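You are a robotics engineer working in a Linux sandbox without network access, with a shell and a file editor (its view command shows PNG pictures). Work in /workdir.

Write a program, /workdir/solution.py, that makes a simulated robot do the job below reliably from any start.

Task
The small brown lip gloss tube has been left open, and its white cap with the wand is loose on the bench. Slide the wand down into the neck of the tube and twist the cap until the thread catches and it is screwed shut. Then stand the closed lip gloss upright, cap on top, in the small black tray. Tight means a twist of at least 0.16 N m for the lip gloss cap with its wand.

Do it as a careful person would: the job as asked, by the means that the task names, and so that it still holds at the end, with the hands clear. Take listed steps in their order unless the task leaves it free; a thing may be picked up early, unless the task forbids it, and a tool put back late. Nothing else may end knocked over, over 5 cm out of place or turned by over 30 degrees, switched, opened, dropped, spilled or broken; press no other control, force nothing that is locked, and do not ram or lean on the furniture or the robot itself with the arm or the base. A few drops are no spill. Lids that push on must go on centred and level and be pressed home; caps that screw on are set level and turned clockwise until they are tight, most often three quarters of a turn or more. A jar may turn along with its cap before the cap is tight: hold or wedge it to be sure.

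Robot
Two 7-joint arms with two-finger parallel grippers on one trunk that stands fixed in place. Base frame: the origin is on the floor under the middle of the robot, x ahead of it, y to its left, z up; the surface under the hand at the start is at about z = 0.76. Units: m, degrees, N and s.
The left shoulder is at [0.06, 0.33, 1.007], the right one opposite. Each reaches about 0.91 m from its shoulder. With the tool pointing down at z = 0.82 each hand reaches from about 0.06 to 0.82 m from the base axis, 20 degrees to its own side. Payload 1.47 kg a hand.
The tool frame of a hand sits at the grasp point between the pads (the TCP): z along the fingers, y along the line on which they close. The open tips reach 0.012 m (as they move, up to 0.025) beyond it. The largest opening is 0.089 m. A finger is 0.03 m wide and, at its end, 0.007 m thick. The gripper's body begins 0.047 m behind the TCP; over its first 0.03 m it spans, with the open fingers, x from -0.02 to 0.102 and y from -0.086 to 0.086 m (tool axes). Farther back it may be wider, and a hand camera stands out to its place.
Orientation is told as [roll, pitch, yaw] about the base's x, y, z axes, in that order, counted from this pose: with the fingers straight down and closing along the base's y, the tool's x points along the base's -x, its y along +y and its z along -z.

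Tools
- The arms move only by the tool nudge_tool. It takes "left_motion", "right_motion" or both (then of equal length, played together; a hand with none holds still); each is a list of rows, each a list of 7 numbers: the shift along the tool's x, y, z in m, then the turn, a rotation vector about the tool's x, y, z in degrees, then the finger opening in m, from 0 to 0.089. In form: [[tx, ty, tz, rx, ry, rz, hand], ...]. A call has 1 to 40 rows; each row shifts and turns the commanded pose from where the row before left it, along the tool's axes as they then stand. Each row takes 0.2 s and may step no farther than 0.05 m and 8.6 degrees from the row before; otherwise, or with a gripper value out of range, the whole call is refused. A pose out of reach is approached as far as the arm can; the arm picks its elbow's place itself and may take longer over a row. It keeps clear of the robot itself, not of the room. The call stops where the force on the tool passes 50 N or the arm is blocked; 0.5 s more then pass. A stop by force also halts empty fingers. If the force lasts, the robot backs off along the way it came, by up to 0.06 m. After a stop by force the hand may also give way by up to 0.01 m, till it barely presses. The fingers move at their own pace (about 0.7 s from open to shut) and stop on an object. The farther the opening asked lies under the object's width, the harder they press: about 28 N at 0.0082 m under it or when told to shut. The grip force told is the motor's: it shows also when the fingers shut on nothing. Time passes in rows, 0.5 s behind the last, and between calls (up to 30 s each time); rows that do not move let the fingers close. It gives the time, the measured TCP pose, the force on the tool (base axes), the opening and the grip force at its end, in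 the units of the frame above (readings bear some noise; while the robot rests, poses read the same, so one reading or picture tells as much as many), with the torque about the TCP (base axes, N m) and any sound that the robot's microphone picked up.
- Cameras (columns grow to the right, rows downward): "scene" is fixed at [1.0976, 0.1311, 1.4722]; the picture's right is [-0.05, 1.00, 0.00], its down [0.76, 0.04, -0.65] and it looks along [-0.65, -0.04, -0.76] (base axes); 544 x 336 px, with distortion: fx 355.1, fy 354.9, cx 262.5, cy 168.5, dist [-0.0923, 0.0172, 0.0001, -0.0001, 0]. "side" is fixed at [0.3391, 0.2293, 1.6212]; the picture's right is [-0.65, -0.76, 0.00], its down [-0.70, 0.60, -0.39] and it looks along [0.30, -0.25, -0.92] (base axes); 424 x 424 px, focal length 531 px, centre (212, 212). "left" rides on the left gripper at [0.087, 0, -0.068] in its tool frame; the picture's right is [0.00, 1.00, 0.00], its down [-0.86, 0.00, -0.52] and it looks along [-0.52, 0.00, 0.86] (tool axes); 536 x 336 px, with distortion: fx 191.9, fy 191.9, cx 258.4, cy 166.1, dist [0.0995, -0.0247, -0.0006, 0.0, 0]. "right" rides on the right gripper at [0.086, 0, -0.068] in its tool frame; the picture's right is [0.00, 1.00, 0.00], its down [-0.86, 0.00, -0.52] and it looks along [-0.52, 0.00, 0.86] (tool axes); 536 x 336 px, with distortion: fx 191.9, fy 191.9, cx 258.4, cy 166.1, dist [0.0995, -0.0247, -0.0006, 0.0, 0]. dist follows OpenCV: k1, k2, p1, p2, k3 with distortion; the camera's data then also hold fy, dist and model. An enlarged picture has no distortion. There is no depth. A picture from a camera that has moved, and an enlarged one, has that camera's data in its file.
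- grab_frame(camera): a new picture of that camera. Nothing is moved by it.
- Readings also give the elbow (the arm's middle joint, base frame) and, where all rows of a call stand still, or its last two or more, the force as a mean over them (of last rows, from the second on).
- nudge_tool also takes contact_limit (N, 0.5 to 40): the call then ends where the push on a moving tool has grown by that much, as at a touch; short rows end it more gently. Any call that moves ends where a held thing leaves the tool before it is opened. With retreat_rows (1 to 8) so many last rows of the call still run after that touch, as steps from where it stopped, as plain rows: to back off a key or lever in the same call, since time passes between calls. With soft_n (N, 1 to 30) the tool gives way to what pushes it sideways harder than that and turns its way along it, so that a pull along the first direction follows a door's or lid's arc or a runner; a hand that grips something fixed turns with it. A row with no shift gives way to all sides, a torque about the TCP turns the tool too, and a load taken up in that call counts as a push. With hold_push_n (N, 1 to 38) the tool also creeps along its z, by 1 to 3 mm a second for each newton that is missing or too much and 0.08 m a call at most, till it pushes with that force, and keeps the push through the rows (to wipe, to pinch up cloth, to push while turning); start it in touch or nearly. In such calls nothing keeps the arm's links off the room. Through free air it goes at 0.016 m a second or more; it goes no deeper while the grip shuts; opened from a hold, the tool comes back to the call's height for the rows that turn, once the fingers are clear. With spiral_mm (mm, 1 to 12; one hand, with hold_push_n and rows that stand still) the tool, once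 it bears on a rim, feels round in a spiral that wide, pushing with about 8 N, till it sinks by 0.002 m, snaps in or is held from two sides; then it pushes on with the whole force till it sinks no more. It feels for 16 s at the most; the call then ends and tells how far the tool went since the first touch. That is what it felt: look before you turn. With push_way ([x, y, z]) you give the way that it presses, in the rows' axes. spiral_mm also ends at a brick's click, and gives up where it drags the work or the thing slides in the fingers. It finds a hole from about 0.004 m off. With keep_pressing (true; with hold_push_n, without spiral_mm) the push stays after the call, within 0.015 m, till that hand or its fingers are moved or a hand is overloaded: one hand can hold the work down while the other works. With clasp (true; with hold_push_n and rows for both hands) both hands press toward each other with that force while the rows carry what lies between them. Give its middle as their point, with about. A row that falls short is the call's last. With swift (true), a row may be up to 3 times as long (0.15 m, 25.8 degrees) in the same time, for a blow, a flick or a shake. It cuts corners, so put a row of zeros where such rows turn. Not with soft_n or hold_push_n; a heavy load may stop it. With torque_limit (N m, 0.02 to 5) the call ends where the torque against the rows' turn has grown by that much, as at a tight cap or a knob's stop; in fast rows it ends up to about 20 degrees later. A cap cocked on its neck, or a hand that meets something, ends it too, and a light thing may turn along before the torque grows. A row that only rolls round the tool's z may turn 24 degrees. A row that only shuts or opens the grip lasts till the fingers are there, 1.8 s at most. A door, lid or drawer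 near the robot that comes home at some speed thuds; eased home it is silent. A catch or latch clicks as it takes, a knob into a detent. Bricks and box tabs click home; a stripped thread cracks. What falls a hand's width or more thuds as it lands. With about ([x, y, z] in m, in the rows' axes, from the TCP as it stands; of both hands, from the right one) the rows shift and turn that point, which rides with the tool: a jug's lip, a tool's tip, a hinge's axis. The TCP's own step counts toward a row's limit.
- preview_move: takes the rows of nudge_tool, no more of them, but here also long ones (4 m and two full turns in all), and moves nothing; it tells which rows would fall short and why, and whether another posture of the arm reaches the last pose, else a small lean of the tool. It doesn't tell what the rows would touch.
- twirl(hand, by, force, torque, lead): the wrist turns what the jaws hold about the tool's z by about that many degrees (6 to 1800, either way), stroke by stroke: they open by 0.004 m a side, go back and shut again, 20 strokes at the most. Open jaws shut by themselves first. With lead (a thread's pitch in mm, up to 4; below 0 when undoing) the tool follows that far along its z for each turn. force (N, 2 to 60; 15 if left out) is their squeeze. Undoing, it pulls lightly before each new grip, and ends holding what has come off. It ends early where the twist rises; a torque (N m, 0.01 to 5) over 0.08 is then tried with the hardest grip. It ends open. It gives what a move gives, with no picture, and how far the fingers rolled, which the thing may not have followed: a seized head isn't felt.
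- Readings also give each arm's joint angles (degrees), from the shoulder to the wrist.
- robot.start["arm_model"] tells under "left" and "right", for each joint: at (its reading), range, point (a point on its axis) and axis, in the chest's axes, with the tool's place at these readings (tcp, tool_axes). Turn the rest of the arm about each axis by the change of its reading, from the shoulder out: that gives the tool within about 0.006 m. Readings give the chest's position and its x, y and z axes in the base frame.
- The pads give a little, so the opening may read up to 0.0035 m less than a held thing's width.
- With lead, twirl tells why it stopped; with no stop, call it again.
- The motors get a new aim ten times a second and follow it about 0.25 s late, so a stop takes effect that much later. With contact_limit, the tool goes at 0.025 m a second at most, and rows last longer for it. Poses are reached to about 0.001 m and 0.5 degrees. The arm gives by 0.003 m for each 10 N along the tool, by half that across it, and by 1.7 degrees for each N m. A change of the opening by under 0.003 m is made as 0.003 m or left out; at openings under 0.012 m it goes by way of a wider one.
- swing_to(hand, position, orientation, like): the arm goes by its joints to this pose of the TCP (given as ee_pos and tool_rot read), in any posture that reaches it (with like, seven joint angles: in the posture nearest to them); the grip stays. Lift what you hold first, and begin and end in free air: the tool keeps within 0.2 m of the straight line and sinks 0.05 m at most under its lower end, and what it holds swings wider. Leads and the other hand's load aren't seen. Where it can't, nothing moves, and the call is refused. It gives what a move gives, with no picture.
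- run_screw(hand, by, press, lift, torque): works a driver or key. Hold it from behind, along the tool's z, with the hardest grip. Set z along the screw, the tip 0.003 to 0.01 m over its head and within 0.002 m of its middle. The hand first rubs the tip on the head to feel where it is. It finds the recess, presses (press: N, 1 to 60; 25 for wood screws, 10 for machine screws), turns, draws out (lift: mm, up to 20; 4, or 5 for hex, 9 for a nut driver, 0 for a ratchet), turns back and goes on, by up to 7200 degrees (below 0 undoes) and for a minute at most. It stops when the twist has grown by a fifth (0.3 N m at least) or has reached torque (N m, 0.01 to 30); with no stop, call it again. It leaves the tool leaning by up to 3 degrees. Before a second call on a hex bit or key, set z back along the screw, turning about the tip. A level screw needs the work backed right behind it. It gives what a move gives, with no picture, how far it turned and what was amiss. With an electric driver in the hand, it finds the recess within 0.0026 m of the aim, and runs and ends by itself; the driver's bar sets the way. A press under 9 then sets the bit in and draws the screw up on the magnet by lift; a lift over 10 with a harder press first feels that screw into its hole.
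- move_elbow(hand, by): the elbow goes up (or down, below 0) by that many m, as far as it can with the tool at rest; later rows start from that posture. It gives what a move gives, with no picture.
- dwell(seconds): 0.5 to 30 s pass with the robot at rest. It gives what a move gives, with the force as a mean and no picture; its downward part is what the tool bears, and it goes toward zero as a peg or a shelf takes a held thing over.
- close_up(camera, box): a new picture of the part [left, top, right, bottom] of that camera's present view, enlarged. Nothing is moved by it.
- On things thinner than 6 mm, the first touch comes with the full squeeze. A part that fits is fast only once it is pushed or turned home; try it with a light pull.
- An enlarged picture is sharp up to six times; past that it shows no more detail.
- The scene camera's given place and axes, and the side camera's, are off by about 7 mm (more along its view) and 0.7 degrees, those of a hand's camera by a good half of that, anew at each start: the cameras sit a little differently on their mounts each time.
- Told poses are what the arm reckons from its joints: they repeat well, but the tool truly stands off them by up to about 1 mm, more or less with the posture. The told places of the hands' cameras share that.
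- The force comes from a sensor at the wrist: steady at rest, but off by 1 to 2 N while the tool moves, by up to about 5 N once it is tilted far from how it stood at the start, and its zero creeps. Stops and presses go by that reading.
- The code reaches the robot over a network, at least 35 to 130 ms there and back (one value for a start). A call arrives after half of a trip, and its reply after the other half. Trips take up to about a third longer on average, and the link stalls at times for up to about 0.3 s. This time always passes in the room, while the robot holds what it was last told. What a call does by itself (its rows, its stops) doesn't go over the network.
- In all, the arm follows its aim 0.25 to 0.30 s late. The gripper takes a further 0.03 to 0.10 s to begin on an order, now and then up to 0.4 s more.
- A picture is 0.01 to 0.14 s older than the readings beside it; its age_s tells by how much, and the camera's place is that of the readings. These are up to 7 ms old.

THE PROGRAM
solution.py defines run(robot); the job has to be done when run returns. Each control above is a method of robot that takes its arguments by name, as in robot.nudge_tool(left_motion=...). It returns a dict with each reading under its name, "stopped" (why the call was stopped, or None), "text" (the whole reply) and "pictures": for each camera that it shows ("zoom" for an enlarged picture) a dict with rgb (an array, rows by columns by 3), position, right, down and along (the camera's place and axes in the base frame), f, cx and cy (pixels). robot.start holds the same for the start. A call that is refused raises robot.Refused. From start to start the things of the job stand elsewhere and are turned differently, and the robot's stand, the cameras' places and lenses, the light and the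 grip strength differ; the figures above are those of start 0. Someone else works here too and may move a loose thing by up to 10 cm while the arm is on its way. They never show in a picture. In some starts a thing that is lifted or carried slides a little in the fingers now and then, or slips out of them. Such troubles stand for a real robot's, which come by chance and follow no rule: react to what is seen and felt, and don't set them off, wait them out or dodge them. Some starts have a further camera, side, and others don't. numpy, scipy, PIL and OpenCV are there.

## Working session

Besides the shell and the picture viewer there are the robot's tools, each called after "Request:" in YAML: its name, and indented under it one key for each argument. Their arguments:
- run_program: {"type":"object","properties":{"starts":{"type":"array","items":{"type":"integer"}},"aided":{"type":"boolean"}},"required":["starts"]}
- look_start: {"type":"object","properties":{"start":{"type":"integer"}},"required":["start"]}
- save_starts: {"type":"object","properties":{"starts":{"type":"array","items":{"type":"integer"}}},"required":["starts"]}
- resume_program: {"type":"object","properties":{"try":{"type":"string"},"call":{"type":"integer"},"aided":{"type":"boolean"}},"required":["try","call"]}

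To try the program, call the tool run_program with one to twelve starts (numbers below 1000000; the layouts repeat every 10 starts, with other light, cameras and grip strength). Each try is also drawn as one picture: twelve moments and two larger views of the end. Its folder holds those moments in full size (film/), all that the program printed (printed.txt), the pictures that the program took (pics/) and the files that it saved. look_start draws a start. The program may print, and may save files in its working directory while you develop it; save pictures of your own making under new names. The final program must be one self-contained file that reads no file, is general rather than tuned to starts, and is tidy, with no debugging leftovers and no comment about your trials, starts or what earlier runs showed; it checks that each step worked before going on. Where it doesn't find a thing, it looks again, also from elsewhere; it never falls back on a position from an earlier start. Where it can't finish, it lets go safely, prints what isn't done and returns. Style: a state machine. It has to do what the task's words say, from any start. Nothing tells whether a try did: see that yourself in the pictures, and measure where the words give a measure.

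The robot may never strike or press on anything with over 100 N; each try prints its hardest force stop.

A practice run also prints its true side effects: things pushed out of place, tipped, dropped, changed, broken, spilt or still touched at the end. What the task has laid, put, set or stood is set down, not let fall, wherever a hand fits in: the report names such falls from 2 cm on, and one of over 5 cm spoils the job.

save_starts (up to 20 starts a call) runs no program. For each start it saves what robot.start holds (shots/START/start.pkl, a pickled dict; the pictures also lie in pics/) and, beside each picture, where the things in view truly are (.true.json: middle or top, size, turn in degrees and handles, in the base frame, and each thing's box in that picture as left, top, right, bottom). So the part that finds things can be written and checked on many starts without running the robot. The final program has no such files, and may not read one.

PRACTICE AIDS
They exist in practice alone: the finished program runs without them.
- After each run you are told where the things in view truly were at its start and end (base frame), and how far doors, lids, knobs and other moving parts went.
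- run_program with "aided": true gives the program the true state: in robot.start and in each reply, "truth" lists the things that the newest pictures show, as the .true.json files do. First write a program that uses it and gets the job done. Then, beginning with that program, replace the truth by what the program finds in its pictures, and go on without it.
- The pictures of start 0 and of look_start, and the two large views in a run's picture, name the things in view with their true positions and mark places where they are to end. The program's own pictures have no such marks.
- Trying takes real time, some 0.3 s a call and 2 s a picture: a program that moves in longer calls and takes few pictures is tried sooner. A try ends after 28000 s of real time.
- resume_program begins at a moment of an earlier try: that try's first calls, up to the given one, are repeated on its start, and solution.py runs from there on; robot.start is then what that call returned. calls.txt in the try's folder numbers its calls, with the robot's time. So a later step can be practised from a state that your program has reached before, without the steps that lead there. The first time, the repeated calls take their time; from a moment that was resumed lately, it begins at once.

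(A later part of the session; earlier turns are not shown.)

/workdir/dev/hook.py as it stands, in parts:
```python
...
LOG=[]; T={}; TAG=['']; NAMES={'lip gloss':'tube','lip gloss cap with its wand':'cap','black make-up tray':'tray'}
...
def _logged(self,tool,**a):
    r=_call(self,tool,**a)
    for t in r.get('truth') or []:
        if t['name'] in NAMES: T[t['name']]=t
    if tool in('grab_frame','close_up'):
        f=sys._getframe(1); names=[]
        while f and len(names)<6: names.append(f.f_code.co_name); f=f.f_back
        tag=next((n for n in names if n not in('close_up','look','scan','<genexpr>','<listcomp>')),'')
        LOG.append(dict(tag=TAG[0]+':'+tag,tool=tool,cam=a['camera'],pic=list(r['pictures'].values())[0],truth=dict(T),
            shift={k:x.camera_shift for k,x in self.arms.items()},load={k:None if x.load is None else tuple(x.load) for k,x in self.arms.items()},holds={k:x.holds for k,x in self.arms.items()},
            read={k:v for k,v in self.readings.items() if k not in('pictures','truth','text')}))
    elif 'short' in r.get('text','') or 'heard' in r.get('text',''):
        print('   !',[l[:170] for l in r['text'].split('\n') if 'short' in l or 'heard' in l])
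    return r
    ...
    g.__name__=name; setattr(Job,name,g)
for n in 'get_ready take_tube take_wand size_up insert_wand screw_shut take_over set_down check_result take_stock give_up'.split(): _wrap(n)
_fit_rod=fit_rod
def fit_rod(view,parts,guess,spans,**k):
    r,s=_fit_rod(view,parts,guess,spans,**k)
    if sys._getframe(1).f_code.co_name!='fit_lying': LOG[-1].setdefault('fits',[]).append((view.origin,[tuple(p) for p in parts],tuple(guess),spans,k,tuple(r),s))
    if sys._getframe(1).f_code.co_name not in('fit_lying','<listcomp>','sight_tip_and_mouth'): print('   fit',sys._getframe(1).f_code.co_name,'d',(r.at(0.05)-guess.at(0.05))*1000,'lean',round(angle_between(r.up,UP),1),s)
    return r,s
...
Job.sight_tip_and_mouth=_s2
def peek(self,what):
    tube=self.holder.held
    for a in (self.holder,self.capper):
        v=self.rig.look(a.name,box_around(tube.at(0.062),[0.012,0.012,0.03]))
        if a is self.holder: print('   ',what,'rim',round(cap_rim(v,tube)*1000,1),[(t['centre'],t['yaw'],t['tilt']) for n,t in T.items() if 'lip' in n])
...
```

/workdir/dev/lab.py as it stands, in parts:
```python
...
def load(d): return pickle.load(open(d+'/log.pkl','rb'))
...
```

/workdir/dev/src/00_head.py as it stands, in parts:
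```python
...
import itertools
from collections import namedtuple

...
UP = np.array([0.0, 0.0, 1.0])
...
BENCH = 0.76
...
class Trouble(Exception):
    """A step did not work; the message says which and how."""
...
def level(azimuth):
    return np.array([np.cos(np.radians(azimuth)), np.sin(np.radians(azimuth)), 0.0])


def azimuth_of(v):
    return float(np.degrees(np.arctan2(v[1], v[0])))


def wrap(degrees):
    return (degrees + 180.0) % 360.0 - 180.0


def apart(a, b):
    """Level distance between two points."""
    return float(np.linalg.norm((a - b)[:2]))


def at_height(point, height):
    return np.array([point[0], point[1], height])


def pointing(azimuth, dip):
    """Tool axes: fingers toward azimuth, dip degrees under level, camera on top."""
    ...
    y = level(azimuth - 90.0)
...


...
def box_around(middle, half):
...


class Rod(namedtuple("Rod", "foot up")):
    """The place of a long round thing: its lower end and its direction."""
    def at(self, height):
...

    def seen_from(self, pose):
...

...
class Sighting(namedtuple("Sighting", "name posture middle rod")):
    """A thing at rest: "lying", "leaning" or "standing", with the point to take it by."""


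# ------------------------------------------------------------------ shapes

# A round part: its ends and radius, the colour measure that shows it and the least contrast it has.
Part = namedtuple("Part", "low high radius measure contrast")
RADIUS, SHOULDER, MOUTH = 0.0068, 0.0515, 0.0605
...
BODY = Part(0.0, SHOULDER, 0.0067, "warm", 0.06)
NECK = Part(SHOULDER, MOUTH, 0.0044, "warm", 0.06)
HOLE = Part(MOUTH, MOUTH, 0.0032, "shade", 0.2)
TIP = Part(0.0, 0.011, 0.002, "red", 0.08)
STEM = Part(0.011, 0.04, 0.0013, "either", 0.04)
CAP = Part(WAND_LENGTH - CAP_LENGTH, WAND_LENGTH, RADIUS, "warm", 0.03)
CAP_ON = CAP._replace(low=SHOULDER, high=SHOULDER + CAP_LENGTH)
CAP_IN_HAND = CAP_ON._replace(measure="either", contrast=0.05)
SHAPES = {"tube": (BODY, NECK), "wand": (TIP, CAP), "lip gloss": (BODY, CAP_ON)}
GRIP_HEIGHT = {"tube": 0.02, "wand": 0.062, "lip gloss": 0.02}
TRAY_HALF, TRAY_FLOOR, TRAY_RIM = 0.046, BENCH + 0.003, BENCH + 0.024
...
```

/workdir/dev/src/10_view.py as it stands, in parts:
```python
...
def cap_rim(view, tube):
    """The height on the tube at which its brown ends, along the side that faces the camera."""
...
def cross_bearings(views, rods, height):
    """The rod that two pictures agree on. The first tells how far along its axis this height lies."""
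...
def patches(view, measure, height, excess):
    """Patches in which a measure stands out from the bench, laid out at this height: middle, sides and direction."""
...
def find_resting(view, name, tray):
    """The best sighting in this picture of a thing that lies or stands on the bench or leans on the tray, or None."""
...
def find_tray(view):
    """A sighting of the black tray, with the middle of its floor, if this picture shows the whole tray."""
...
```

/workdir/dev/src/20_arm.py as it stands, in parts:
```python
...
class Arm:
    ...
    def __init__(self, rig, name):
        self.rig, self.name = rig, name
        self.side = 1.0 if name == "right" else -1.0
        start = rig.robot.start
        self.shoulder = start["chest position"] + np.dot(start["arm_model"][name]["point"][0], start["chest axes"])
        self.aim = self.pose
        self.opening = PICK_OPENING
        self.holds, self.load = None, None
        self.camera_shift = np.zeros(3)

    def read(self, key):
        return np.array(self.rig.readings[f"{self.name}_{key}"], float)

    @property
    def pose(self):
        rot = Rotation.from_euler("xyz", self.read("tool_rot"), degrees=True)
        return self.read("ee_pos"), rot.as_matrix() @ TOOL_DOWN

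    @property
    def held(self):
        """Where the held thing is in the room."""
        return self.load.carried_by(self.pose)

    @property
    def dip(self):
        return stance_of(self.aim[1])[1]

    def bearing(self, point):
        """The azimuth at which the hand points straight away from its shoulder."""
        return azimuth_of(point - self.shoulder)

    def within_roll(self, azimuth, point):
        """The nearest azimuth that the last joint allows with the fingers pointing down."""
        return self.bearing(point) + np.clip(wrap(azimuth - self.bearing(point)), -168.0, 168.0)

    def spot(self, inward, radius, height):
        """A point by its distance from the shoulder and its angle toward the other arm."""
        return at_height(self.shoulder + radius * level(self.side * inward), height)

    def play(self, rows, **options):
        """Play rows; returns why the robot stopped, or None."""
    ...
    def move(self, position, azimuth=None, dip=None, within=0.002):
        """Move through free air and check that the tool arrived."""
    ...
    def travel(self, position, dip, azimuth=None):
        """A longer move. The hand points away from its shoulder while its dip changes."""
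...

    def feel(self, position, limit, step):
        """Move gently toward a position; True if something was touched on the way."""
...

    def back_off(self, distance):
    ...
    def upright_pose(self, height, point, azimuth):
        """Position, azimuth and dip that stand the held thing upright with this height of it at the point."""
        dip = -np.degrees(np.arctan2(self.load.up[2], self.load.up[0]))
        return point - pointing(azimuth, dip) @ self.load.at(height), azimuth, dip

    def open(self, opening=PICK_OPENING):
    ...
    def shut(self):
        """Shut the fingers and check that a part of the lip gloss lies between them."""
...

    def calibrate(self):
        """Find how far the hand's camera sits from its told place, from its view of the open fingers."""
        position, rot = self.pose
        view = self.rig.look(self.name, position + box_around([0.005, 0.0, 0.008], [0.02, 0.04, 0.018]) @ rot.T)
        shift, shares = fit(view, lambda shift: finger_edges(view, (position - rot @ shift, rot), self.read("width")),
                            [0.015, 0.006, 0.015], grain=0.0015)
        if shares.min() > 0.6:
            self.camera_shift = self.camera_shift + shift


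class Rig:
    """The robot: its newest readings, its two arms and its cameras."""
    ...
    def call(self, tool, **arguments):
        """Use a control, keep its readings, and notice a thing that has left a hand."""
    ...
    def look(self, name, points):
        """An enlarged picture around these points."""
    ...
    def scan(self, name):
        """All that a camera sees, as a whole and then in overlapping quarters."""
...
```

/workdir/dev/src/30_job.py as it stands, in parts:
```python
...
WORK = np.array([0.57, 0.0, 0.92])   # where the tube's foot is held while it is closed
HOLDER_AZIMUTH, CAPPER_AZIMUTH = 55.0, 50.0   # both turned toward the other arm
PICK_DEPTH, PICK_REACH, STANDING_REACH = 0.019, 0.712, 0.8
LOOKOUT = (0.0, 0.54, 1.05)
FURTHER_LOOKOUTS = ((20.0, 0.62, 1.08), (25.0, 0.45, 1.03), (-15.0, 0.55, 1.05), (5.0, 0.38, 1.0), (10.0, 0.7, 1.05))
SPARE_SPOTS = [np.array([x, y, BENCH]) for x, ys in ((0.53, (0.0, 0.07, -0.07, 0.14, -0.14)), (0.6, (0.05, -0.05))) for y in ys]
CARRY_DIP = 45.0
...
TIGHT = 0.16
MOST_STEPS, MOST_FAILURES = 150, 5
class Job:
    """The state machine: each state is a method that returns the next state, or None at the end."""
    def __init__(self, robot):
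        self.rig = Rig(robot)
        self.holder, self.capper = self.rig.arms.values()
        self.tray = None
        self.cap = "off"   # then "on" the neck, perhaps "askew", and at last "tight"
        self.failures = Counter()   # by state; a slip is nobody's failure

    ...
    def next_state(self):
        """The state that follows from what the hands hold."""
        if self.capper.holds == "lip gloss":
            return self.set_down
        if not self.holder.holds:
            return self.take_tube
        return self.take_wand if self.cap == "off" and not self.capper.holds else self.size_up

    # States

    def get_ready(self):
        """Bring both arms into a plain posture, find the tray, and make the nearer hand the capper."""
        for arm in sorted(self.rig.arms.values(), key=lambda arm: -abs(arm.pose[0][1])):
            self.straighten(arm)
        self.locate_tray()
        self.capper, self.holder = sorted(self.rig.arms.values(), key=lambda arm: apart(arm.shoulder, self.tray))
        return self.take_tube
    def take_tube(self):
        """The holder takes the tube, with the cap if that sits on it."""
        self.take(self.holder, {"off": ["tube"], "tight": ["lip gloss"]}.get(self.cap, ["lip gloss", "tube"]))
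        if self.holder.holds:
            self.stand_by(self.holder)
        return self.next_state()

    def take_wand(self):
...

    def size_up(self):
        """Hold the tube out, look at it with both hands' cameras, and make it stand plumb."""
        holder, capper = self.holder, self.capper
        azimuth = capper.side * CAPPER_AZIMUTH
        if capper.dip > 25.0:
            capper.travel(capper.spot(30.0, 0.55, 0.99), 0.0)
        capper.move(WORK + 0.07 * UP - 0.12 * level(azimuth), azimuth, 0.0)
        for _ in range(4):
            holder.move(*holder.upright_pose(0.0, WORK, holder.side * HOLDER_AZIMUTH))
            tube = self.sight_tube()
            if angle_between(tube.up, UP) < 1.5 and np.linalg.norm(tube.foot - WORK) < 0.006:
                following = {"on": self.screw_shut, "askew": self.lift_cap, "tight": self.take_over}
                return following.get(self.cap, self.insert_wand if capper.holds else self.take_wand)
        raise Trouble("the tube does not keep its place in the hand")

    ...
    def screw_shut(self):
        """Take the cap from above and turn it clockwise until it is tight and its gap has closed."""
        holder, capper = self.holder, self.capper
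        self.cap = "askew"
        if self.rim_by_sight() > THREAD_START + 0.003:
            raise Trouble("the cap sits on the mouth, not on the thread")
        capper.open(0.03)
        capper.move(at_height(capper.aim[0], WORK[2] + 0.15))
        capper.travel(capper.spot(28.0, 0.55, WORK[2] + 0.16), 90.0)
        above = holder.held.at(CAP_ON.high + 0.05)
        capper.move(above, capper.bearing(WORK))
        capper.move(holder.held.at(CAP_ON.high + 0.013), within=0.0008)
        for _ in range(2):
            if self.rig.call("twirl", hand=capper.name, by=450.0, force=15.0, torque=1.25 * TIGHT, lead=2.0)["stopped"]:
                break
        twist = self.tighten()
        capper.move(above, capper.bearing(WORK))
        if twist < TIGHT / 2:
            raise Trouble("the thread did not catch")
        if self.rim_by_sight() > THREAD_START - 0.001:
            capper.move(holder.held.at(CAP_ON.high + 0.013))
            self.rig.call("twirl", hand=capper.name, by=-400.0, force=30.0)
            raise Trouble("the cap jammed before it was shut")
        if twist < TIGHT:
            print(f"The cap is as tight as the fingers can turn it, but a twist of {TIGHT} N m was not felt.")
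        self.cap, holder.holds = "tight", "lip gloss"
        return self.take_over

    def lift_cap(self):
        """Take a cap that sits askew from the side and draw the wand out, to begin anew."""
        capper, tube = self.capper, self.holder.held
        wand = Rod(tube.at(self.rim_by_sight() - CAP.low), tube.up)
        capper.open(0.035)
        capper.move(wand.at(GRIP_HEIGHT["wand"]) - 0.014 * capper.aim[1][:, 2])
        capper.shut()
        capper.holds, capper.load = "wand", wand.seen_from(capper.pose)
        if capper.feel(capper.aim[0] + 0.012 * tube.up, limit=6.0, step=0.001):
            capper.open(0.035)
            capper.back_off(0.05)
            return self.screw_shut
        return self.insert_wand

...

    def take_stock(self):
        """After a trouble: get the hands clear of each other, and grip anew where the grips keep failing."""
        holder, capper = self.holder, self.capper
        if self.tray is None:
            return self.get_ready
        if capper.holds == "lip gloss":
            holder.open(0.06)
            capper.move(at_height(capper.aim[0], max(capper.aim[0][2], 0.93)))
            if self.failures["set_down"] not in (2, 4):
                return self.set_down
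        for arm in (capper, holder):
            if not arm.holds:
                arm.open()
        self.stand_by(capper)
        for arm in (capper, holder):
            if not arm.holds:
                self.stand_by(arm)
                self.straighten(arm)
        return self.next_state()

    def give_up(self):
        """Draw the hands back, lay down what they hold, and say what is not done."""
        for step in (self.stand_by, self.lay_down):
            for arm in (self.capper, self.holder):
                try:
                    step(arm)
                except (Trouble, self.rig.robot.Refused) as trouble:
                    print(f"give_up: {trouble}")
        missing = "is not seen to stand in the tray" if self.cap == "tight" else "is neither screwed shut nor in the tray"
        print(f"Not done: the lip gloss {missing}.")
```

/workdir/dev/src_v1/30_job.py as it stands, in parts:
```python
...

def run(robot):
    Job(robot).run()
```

```bash
cd /workdir && python3 - <<'E'
p='dev/src/30_job.py'; s=open(p).read()
a=s.index('        self.failures = Counter()'); b=s.index('    # States')
s=s[:a]+'''        self.placed = None

    def run(self):
        state, failures = self.get_ready, Counter()
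        for _ in range(MOST_STEPS):
            try:
                state = state()
            except (Trouble, self.rig.robot.Refused) as trouble:
                print(f"{state.__name__}: {trouble}")
                if not isinstance(trouble, Slip):
                    failures[state] += 1
                    if failures[state] > MOST_FAILURES:
                        break
                    if state in (self.size_up, self.insert_wand, self.set_down) and failures[state] % 2 == 0:
                        self.holder.well_held = self.capper.well_held = False
                state = self.take_stock
            if state is None:
                return
        self.give_up()

    def next_state(self):
        """The state that follows from what the hands hold."""
        if any(arm.holds and not arm.well_held for arm in (self.capper, self.holder)):
            return self.put_by
        if self.capper.holds == "lip gloss":
            return self.set_down
        if not self.holder.holds:
            return self.take_tube
        return self.take_wand if self.cap == "off" and not self.capper.holds else self.size_up

'''+s[b:]
s=s.replace('''        if self.holder.holds:
            self.stand_by(self.holder)
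        return self.next_state()
''','''        return self.next_state()
''')
s=s.replace('''    def size_up(self):
        """Hold the tube out, look at it with both hands' cameras, and make it stand plumb."""
        holder, capper = self.holder, self.capper
        azimuth = capper.side * CAPPER_AZIMUTH
''','''    def put_by(self):
        """Lay down a thing that is not held fit for the work, so that it can be taken anew."""
        for arm, other in ((self.capper, self.holder), (self.holder, self.capper)):
            if arm.holds and not arm.well_held:
                self.stand_by(other)
                self.lay_down(arm)
        return self.next_state()

    def size_up(self):
        """Hold the tube out, look at it with both hands' cameras, and make it stand plumb."""
        holder, capper = self.holder, self.capper
        azimuth = capper.side * CAPPER_AZIMUTH
        if holder.dip > 25.0:
            self.stand_by(holder)
''')
s=s.replace('''        capper.shut()
        capper.holds, capper.load = "wand", wand.seen_from(capper.pose)
''','''        capper.grasp("wand", wand)
''')
s=s.replace('''        above = holder.held.at(CAP_ON.high + 0.05)
        capper.move(above, capper.bearing(WORK))
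        capper.move(holder.held.at(CAP_ON.high + 0.013), within=0.0008)
''','''        above, around = holder.held.at(CAP_ON.high + 0.05), holder.held.at(CAP_ON.high + 0.013)
        capper.move(above, capper.bearing(WORK))
        capper.move(around, within=0.0008)
''')
s=s.replace('''        capper.move(above, capper.bearing(WORK))
        if twist <''','''        capper.move(above, capper.bearing(WORK), 90.0)
        if twist <''')
s=s.replace("            capper.move(holder.held.at(CAP_ON.high + 0.013))\n","            capper.move(around)\n")
a=s.index('    def take_stock(self):'); b=s.index('    def give_up')
s=s[:a]+'''    def take_stock(self):
        """After a trouble: get the hands clear of each other and go on from what they hold."""
        holder, capper = self.holder, self.capper
        if self.tray is None:
            return self.get_ready
        carrying = capper.holds == "lip gloss"
        for arm in (capper, holder):
            if not arm.holds or (carrying and arm is holder):
                arm.open()
        if carrying:
            capper.move(at_height(capper.aim[0], max(capper.aim[0][2], 0.93)))
        else:
            self.stand_by(capper)
        for arm in (capper, holder):
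            if not arm.holds:
                self.stand_by(arm)
                self.straighten(arm)
        return self.next_state()

'''+s[b:]
s=s.replace('''                try:
                    step(arm)
''','''                try:
                    if arm.holds or step == self.stand_by:
                        step(arm)
''')
s+='''
    # Moving about

    def straighten(self, arm):
        """Bring an empty arm to its lookout, in a plain posture if it can swing there."""
        try:
            self.rig.call("swing_to", hand=arm.name, position=arm.spot(*LOOKOUT).tolist(),
                          orientation=[0.0, 15.0, 180.0], like=[0.0, 0.0, 0.0, 108.0, 0.0, 57.0, 0.0])
        except self.rig.robot.Refused:
            pass
        self.stand_by(arm)

    def stand_by(self, arm):
        """Draw a hand back to its own side: level if it holds something, else looking at the bench."""
        position = arm.aim[0]
        if apart(position, WORK) < 0.04 and position[2] > WORK[2] + 0.04:
            arm.move(at_height(position, max(position[2], WORK[2] + 0.145)))
        if apart(position, WORK) < 0.04 and arm.dip < 60.0:
            arm.back_off(0.06)
        if arm.aim[0][2] < 0.89:
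            arm.move(at_height(arm.aim[0], 0.92))
        if arm.holds:
            arm.travel(arm.spot(0.0, 0.57, 0.97), 0.0)
        else:
            arm.travel(arm.spot(*LOOKOUT), 75.0)

    def watch(self, point):
        """Turn the holder's camera toward a point."""
        holder = self.holder
        position = at_height(WORK - 0.1 * level(holder.side * HOLDER_AZIMUTH), 0.97)
        holder.open(0.085)
        holder.travel(position, 12.0, holder.side * np.clip(holder.side * azimuth_of(point - position), 35.0, 70.0))

    # Finding things

    def search(self, what, finder):
        """Look until two cameras, or one from two places, agree on where a thing is."""
        sightings = []

        def confirmed(camera):
            seen = next(filter(None, map(finder, self.rig.scan(camera))), None)
            if seen:
                sightings.append(seen)
                return next((earlier for earlier in sightings[:-1] if earlier.agrees(seen, 0.03)), None)
            return None

        found = next(filter(None, map(confirmed, self.rig.cameras)), None)
        for lookout, arm in itertools.product(FURTHER_LOOKOUTS, (self.holder, self.capper)):
            if not found and not arm.holds:
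                self.stand_by(arm)
                arm.travel(arm.spot(*lookout), 75.0)
                found = confirmed(arm.name)
                self.stand_by(arm)
        if not found:
            raise Trouble(f"the {what} was not found")
        return found

    def locate_tray(self):
        """Find the tray; True if it still is where it was last seen."""
        if self.tray is not None:
            for camera in self.rig.cameras:
                seen = find_tray(self.rig.look(camera, box_around(self.tray, [0.12, 0.12, 0.0])))
                if seen and apart(seen.middle, self.tray) < 0.015:
                    return True
        self.tray = self.search("tray", find_tray).middle
        return False

    def look_at(self, arm, seen, room):
        """See a thing again with a hand's camera."""
        again = find_resting(self.rig.look(arm.name, box_around(seen.middle, [room, room, RADIUS])), seen.name, self.tray)
        if again is None:
            raise Trouble(f"the {seen.name} is no longer where it was seen")
        return again

    def look_closer(self, arm, seen):
        """Bring a hand near a thing, until two looks in a row agree."""
        arm.open()
        for _ in range(4):
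            inward, distance = arm.side * arm.bearing(seen.middle), apart(seen.middle, arm.shoulder)
            if seen.posture == "standing":
                arm.travel(arm.spot(inward, max(distance - 0.13, 0.36), 0.92), CARRY_DIP)
            else:
                arm.travel(arm.spot(inward, min(distance, 0.66), 0.95), 90.0, arm.along(seen))
            before, seen = seen, self.look_at(arm, seen, 0.13)
            if seen.agrees(before, 0.02):
                return seen
        raise Trouble(f"the looks at the {seen.name} do not agree")

    # Taking things up and laying them down

    def take(self, arm, names):
        """Find one of these things and take it up: with this hand and fit for the work, where it lies well for that."""
        for each in (self.capper, self.holder):
            self.stand_by(each)
        seen = self.search(names[-1], lambda view: next(filter(None, (find_resting(view, n, self.tray) for n in names)), None))
        standing = seen.posture == "standing"
        taker = self.capper if standing and self.cap == "tight" else arm
        if apart(seen.middle, taker.shoulder) > (STANDING_REACH if standing else PICK_REACH):
            taker = min(self.capper, self.holder, key=lambda each: apart(seen.middle, each.shoulder))
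        if taker.holds:
            self.lay_down(taker)
        seen = self.look_closer(taker, seen)
        if seen.posture == "standing":
            self.take_standing(taker, seen.name, seen.rod)
            taker.well_held = taker is self.capper and self.cap == "tight"
        elif apart(seen.middle, taker.shoulder) < PICK_REACH + 0.005 and apart(seen.middle, self.tray) > 2 * TRAY_HALF:
            self.pick(taker, seen)
            taker.well_held = taker is arm
        else:
            self.grab(taker, seen)
            taker.well_held = False
        taker.move(at_height(taker.aim[0], 0.9))

    def pick(self, arm, seen):
        """Take a lying thing from above with the tool's x along it, looking again on the way down."""
        arm.move(seen.middle + 0.063 * UP, arm.along(seen))
        arm.calibrate()
        seen = self.look_at(arm, seen, 0.075)
        arm.move(seen.middle + 0.058 * UP, arm.along(seen), within=0.001)
        if arm.feel(seen.middle + PICK_DEPTH * UP, limit=8.0, step=0.005):
            raise Trouble(f"the {arm.name} hand met something beside the {seen.name}")
        last = self.look_at(arm, seen, 0.06)
        if last.posture != "lying" or not last.agrees(seen, 0.008):
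            raise Trouble(f"the {seen.name} has shifted")
        position, rot = arm.pose
        middle = last.middle - (last.middle - position) @ rot[:, 1] * rot[:, 1]
        arm.grasp(seen.name, Rod(middle - GRIP_HEIGHT[seen.name] * rot[:, 0], rot[:, 0]))

    def grab(self, arm, seen):
        """Take an ill placed thing anyhow: with the fingers close together, and leaning outward if it lies far."""
        way = seen.rod.up * np.sign(seen.rod.up @ (seen.middle - arm.shoulder))
        dip = 90.0 if apart(seen.middle, arm.shoulder) < PICK_REACH else 72.0
        low = seen.middle - PICK_DEPTH * pointing(azimuth_of(way), dip)[:, 2]
        arm.open(0.026)
        arm.move(arm.aim[0], azimuth_of(way))
        arm.move(low + 0.06 * UP, azimuth_of(way), dip)
        if arm.feel(low, limit=3.0, step=0.003):
            arm.move(arm.aim[0] + 0.002 * UP)
        arm.grasp(seen.name, Rod(seen.middle, way))

    def take_standing(self, arm, name, rod):
        """Take an upright thing near its top, with the fingers leaning so that they reach far."""
        middle = rod.at(SHAPES[name][-1].high - 0.014)
        fingers = pointing(arm.bearing(middle), CARRY_DIP)[:, 2]
        arm.open(0.035)
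        arm.travel(middle - 0.07 * fingers, CARRY_DIP)
        arm.move(middle - 0.008 * fingers, within=0.001)
        arm.grasp(name, rod)

    def lay_down(self, arm):
        """Lay what a hand holds on a free part of the bench that both hands reach."""
        taken = [self.tray]
        for camera in self.rig.cameras:
            if camera != arm.name:
                view = self.rig.look(camera, np.vstack([box_around(spot, [0.1, 0.1, 0.0]) for spot in SPARE_SPOTS]))
                taken += [middle for middle, _, _ in patches(view, "red", BENCH + RADIUS, 0.13)]
        spot = max(SPARE_SPOTS, key=lambda spot: min(0.13, *(apart(spot, point) for point in taken)))
        arm.travel(at_height(spot, 0.92), 90.0, 0.0)
        arm.move(at_height(spot, 0.84), 0.0, np.clip(arm.upright_dip + 90.0, 80.0, 105.0))
        arm.feel(at_height(spot, BENCH + 0.018), limit=2.0, step=0.002)
        arm.open()
        self.stand_by(arm)

    # Measuring what is held

    def sight_tube(self):
        """Measure how the tube sits in the holder's hand, and note whether its mouth is open."""
        holder, guess = self.holder, self.holder.held
        views = [self.rig.look(arm.name, box_around(guess.at(0.055), [0.02, 0.02, 0.035])) for arm in (holder, self.capper)]
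        parts, spans = (BODY, NECK, HOLE), [0.014, 0.003, 0.0001]
        own, shares = fit_rod(views[0], parts, guess, spans, holder.covered)
        if self.capper.holds or (self.cap != "tight" and shares.min() > 0.6):
            self.cap = "off"
        if self.cap != "off":
            parts = (BODY, CAP_IN_HAND)
            own, shares = fit_rod(views[0], parts, guess, spans, holder.covered)
        other, more = fit_rod(views[1], parts, own, [0.012, 0.012, 0.005], holder.covered)
        if min(shares.mean(), more.mean()) < 0.5:
            raise Trouble("the tube is not to be made out in the hand")
        holder.load = cross_bearings(views, (own, other), MOUTH).seen_from(holder.pose)
        return holder.held

    def sight_tip_and_mouth(self):
        """Measure the tube and the wand in the same two pictures, so that the cameras' errors cancel."""
        holder, capper = self.holder, self.capper
        tube, wand = holder.held, capper.held
        views = [self.rig.look(holder.name, np.vstack([box_around(tube.at(0.04), 0.008), box_around(wand.at(0.035), 0.01)])),
                 self.rig.look(capper.name, np.vstack([box_around(tube.at(0.05), 0.01), box_around(wand.at(0.015), 0.008)]))]
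        tubes = [fit_rod(view, (BODY, NECK, HOLE), tube, spans, holder.covered + 0.002)
                 for view, spans in zip(views, ([0.012, 0.003, 0.0001], [0.012, 0.006, 0.0001]))]
        wands = [fit_rod(view, (TIP, STEM), wand, spans)
                 for view, spans in zip(views, ([0.01, 0.015, 0.006], [0.015, 0.003, 0.0001]))]
        if min(shares[2] for _, shares in tubes) < 0.6 or min(shares[0] for _, shares in wands) < 0.6:
            raise Trouble("the wand's tip and the tube's mouth are not both to be seen")
        tube = cross_bearings(views, [rod for rod, _ in tubes], MOUTH)
        wand = cross_bearings(views, [rod for rod, _ in wands], 0.0)
        holder.load, capper.load = tube.seen_from(holder.pose), wand.seen_from(capper.pose)
        return tube, wand

    def sight_gloss(self):
        """Measure, with the holder's camera, how the lip gloss hangs between the capper's pads."""
        capper = self.capper
        guess = capper.held
        view = self.rig.look(self.holder.name, box_around(guess.at(0.03), [0.025, 0.025, 0.045]))
        gloss, shares = fit_rod(view, (BODY._replace(high=0.042),), guess, [0.012, 0.014, 0.006],
                                sideways=np.cross(guess.up, capper.pose[1][:, 1]))
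        if shares[0] > 0.55:
            capper.load = gloss.seen_from(capper.pose)
        return capper.held

    def rim_by_touch(self):
        """How high on the tube the rim of the held cap is, by the two hands' places."""
        tube = self.holder.held
        return (self.capper.held.at(CAP.low) - tube.foot) @ tube.up

    def rim_by_sight(self):
        """How high on the tube the cap's rim is, by the holder's camera."""
        tube = self.holder.held
        return cap_rim(self.rig.look(self.holder.name, box_around(tube.at(MOUTH), [0.012, 0.012, 0.03])), tube)

    def tighten(self):
        """Give the cap quick strokes with the full grip; returns the greatest twist that the wrist felt."""
        capper, twist = self.capper, 0.0
        for _ in range(10):
            capper.move(capper.aim[0], capper.bearing(WORK) + 36.0, 90.0)
            at_rest = capper.read("wrist_torque")[2]
            capper.shut()
            stopped = capper.play([[0.0, 0.0, 0.0, 0.0, 0.0, 24.0]] * 3, torque_limit=TIGHT)
            twist = TIGHT if stopped else max(twist, capper.read("wrist_torque")[2] - at_rest)
            capper.open(0.025)
            capper.aim = capper.pose
            if twist >= TIGHT:
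                break
        return twist


def run(robot):
    Job(robot).run()
'''
open(p,'w').write(s)

p='dev/src/00_head.py'; s=open(p).read()
s=s.replace("from collections import namedtuple","from collections import Counter, namedtuple")
s=s.replace('''with the point to take it by."""
''','''with the point to take it by."""

    def agrees(self, other, tolerance):
        return (self.name == other.name and (self.posture == "standing") == (other.posture == "standing")
                and apart(self.middle, other.middle) < tolerance)
''')
open(p,'w').write(s)

p='dev/src/20_arm.py'; s=open(p).read()
a=s.index('    def within_roll'); b=s.index('    def spot(')
s=s[:a]+'''    def along(self, seen):
        """The azimuth that sets the tool's x along a lying thing, as far as the last joint allows."""
        bearing = self.bearing(seen.middle)
        return bearing + np.clip(wrap(azimuth_of(seen.rod.up) - bearing), -170.0, 170.0)

'''+s[b:]
s=s.replace("self.holds, self.load = None, None\n","self.holds, self.load, self.well_held = None, None, False\n")
s=s.replace('''    def bearing(self, point):''','''    @property
    def upright_dip(self):
        """The dip at which the held thing stands upright."""
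        return -np.degrees(np.arctan2(self.load.up[2], self.load.up[0]))

    @property
    def covered(self):
        """The height up to which the fingers hide the held tube."""
        return min(0.017 - self.load.foot @ self.load.up, SHOULDER - 0.006)

    def bearing(self, point):''')
s=s.replace('''        dip = -np.degrees(np.arctan2(self.load.up[2], self.load.up[0]))
        return point - pointing(azimuth, dip) @ self.load.at(height), azimuth, dip
''','''        return point - pointing(azimuth, self.upright_dip) @ self.load.at(height), azimuth, self.upright_dip
''')
s=s.replace('''    def calibrate(self):''','''    def grasp(self, name, rod):
        self.shut()
        self.holds, self.load, self.well_held = name, rod.seen_from(self.pose), True

    def calibrate(self):''')
open(p,'w').write(s)

p='dev/hook.py'; s=open(p).read()
a=s.index('def peek'); b=s.index('def run(robot)')
s=s[:a]+'''def _spy(name,fmt):
    f=getattr(Job,name)
    def g(self,*a,**k):
        r=f(self,*a,**k); print('   ',name,fmt(self,r)); return r
    setattr(Job,name,g)
_spy('rim_by_touch',lambda s,r:round(r*1000,1)); _spy('rim_by_sight',lambda s,r:round(r*1000,1))
_spy('tighten',lambda s,r:(r,LAST.get('twirl'),LAST.get('stroke'),LAST.get('n'),LAST.get('grip')))
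_spy('look_closer',lambda s,r:(r.name,r.posture,r.middle*1000))
LAST={}
_c2=Rig.call
def _c3(self,tool,**a):
    r=_c2(self,tool,**a)
    if tool=='twirl': LAST['twirl']=(str(r['stopped'])[-36:],r.get('fingers rolled')); LAST['n']=0
    if 'torque_limit' in a: LAST['stroke']=str(r['stopped'])[28:70]; LAST['n']+=1; LAST['grip']=(r['left_gripper_force'],r['right_gripper_force'])
    return r
Rig.call=_c3
'''+s[b:]
s=s.replace("'get_ready take_tube take_wand size_up","'get_ready take_tube take_wand put_by lift_cap size_up")
s=s.replace("not in('fit_lying','<listcomp>','sight_tip_and_mouth')","not in('find_resting','<listcomp>','sight_tip_and_mouth')").replace("co_name!='fit_lying'","co_name!='find_resting'")
s=s.replace("def fit_rod(view,parts,guess,spans,**k):\n    r,s=_fit_rod(view,parts,guess,spans,**k)","def fit_rod(view,parts,guess,spans,lowest=0.0,**k):\n    k['lowest']=lowest; r,s=_fit_rod(view,parts,guess,spans,**k)")
s=s.replace("f=sys._getframe(1); names=[]","f=sys._getframe(2); names=[]").replace("'<genexpr>','<listcomp>'))","'<genexpr>','<listcomp>','confirmed','look_at'))")
s=s.replace("""def run(robot):
    try: Job(robot).run()
    finally: pickle.dump(LOG,open('log.pkl','wb'))""","""import io,contextlib
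def run(robot):
    out=io.StringIO()
    try:
        with contextlib.redirect_stdout(out): Job(robot).run()
    finally:
        pickle.dump(LOG,open('log.pkl','wb')); open('trace.txt','w').write(out.getvalue())
        print('\\n'.join(l[:150] for l in out.getvalue().split('\\n') if l[:1] not in '[ ' or 'tighten' in l))""")
open(p,'w').write(s)
E
dev/build.sh dev/hook.py; python3 -m pyflakes solution.py 2>/dev/null | head; python3 - <<'E'
import json,glob,numpy as np
for s in range(10):
    t={}
    for f in glob.glob(f'/workdir/shots/{s}/pics/*.true.json'):
        d=json.load(open(f)); d=d if isinstance(d,list) else d.get('things',d)
        for x in d: t[x['name']]=x
    try:
        a=np.array(t['lip gloss']['centre']); b=np.array(t['lip gloss cap with its wand']['centre']); c=np.array(t['black make-up tray']['top'])
        print(s,a[:2],b[:2],c[:2],np.linalg.norm((a+[0.01,0,0]-c)[:2]).round(3),np.linalg.norm((b-[0.025,0,0]-c)[:2]).round(3))
    except Exception as e: print(s,'?',e)
E
```

```text
1129 solution.py
0 [0.59 0.12] [0.609 0.   ] [0.779 0.133] 0.179 0.236
1 [0.54 0.07] [ 0.559 -0.05 ] [0.681 0.108] 0.136 0.216
2 [0.59 0.12] [0.609 0.   ] [0.73  0.092] 0.133 0.173
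3 [0.49 0.02] [ 0.509 -0.1  ] [ 0.597 -0.216] 0.255 0.162
4 [0.49 0.07] [ 0.509 -0.05 ] [ 0.711 -0.216] 0.355 0.281
5 [0.49 0.02] [ 0.509 -0.1  ] [ 0.581 -0.241] 0.273 0.171
6 [0.54 0.12] [0.559 0.   ] [ 0.658 -0.136] 0.278 0.184
7 [0.49 0.12] [0.509 0.   ] [0.719 0.065] 0.226 0.244
8 [0.539 0.07 ] [ 0.559 -0.05 ] [0.667 0.135] 0.135 0.228
9 [0.59 0.07] [ 0.609 -0.05 ] [0.726 0.196] 0.178 0.284
```

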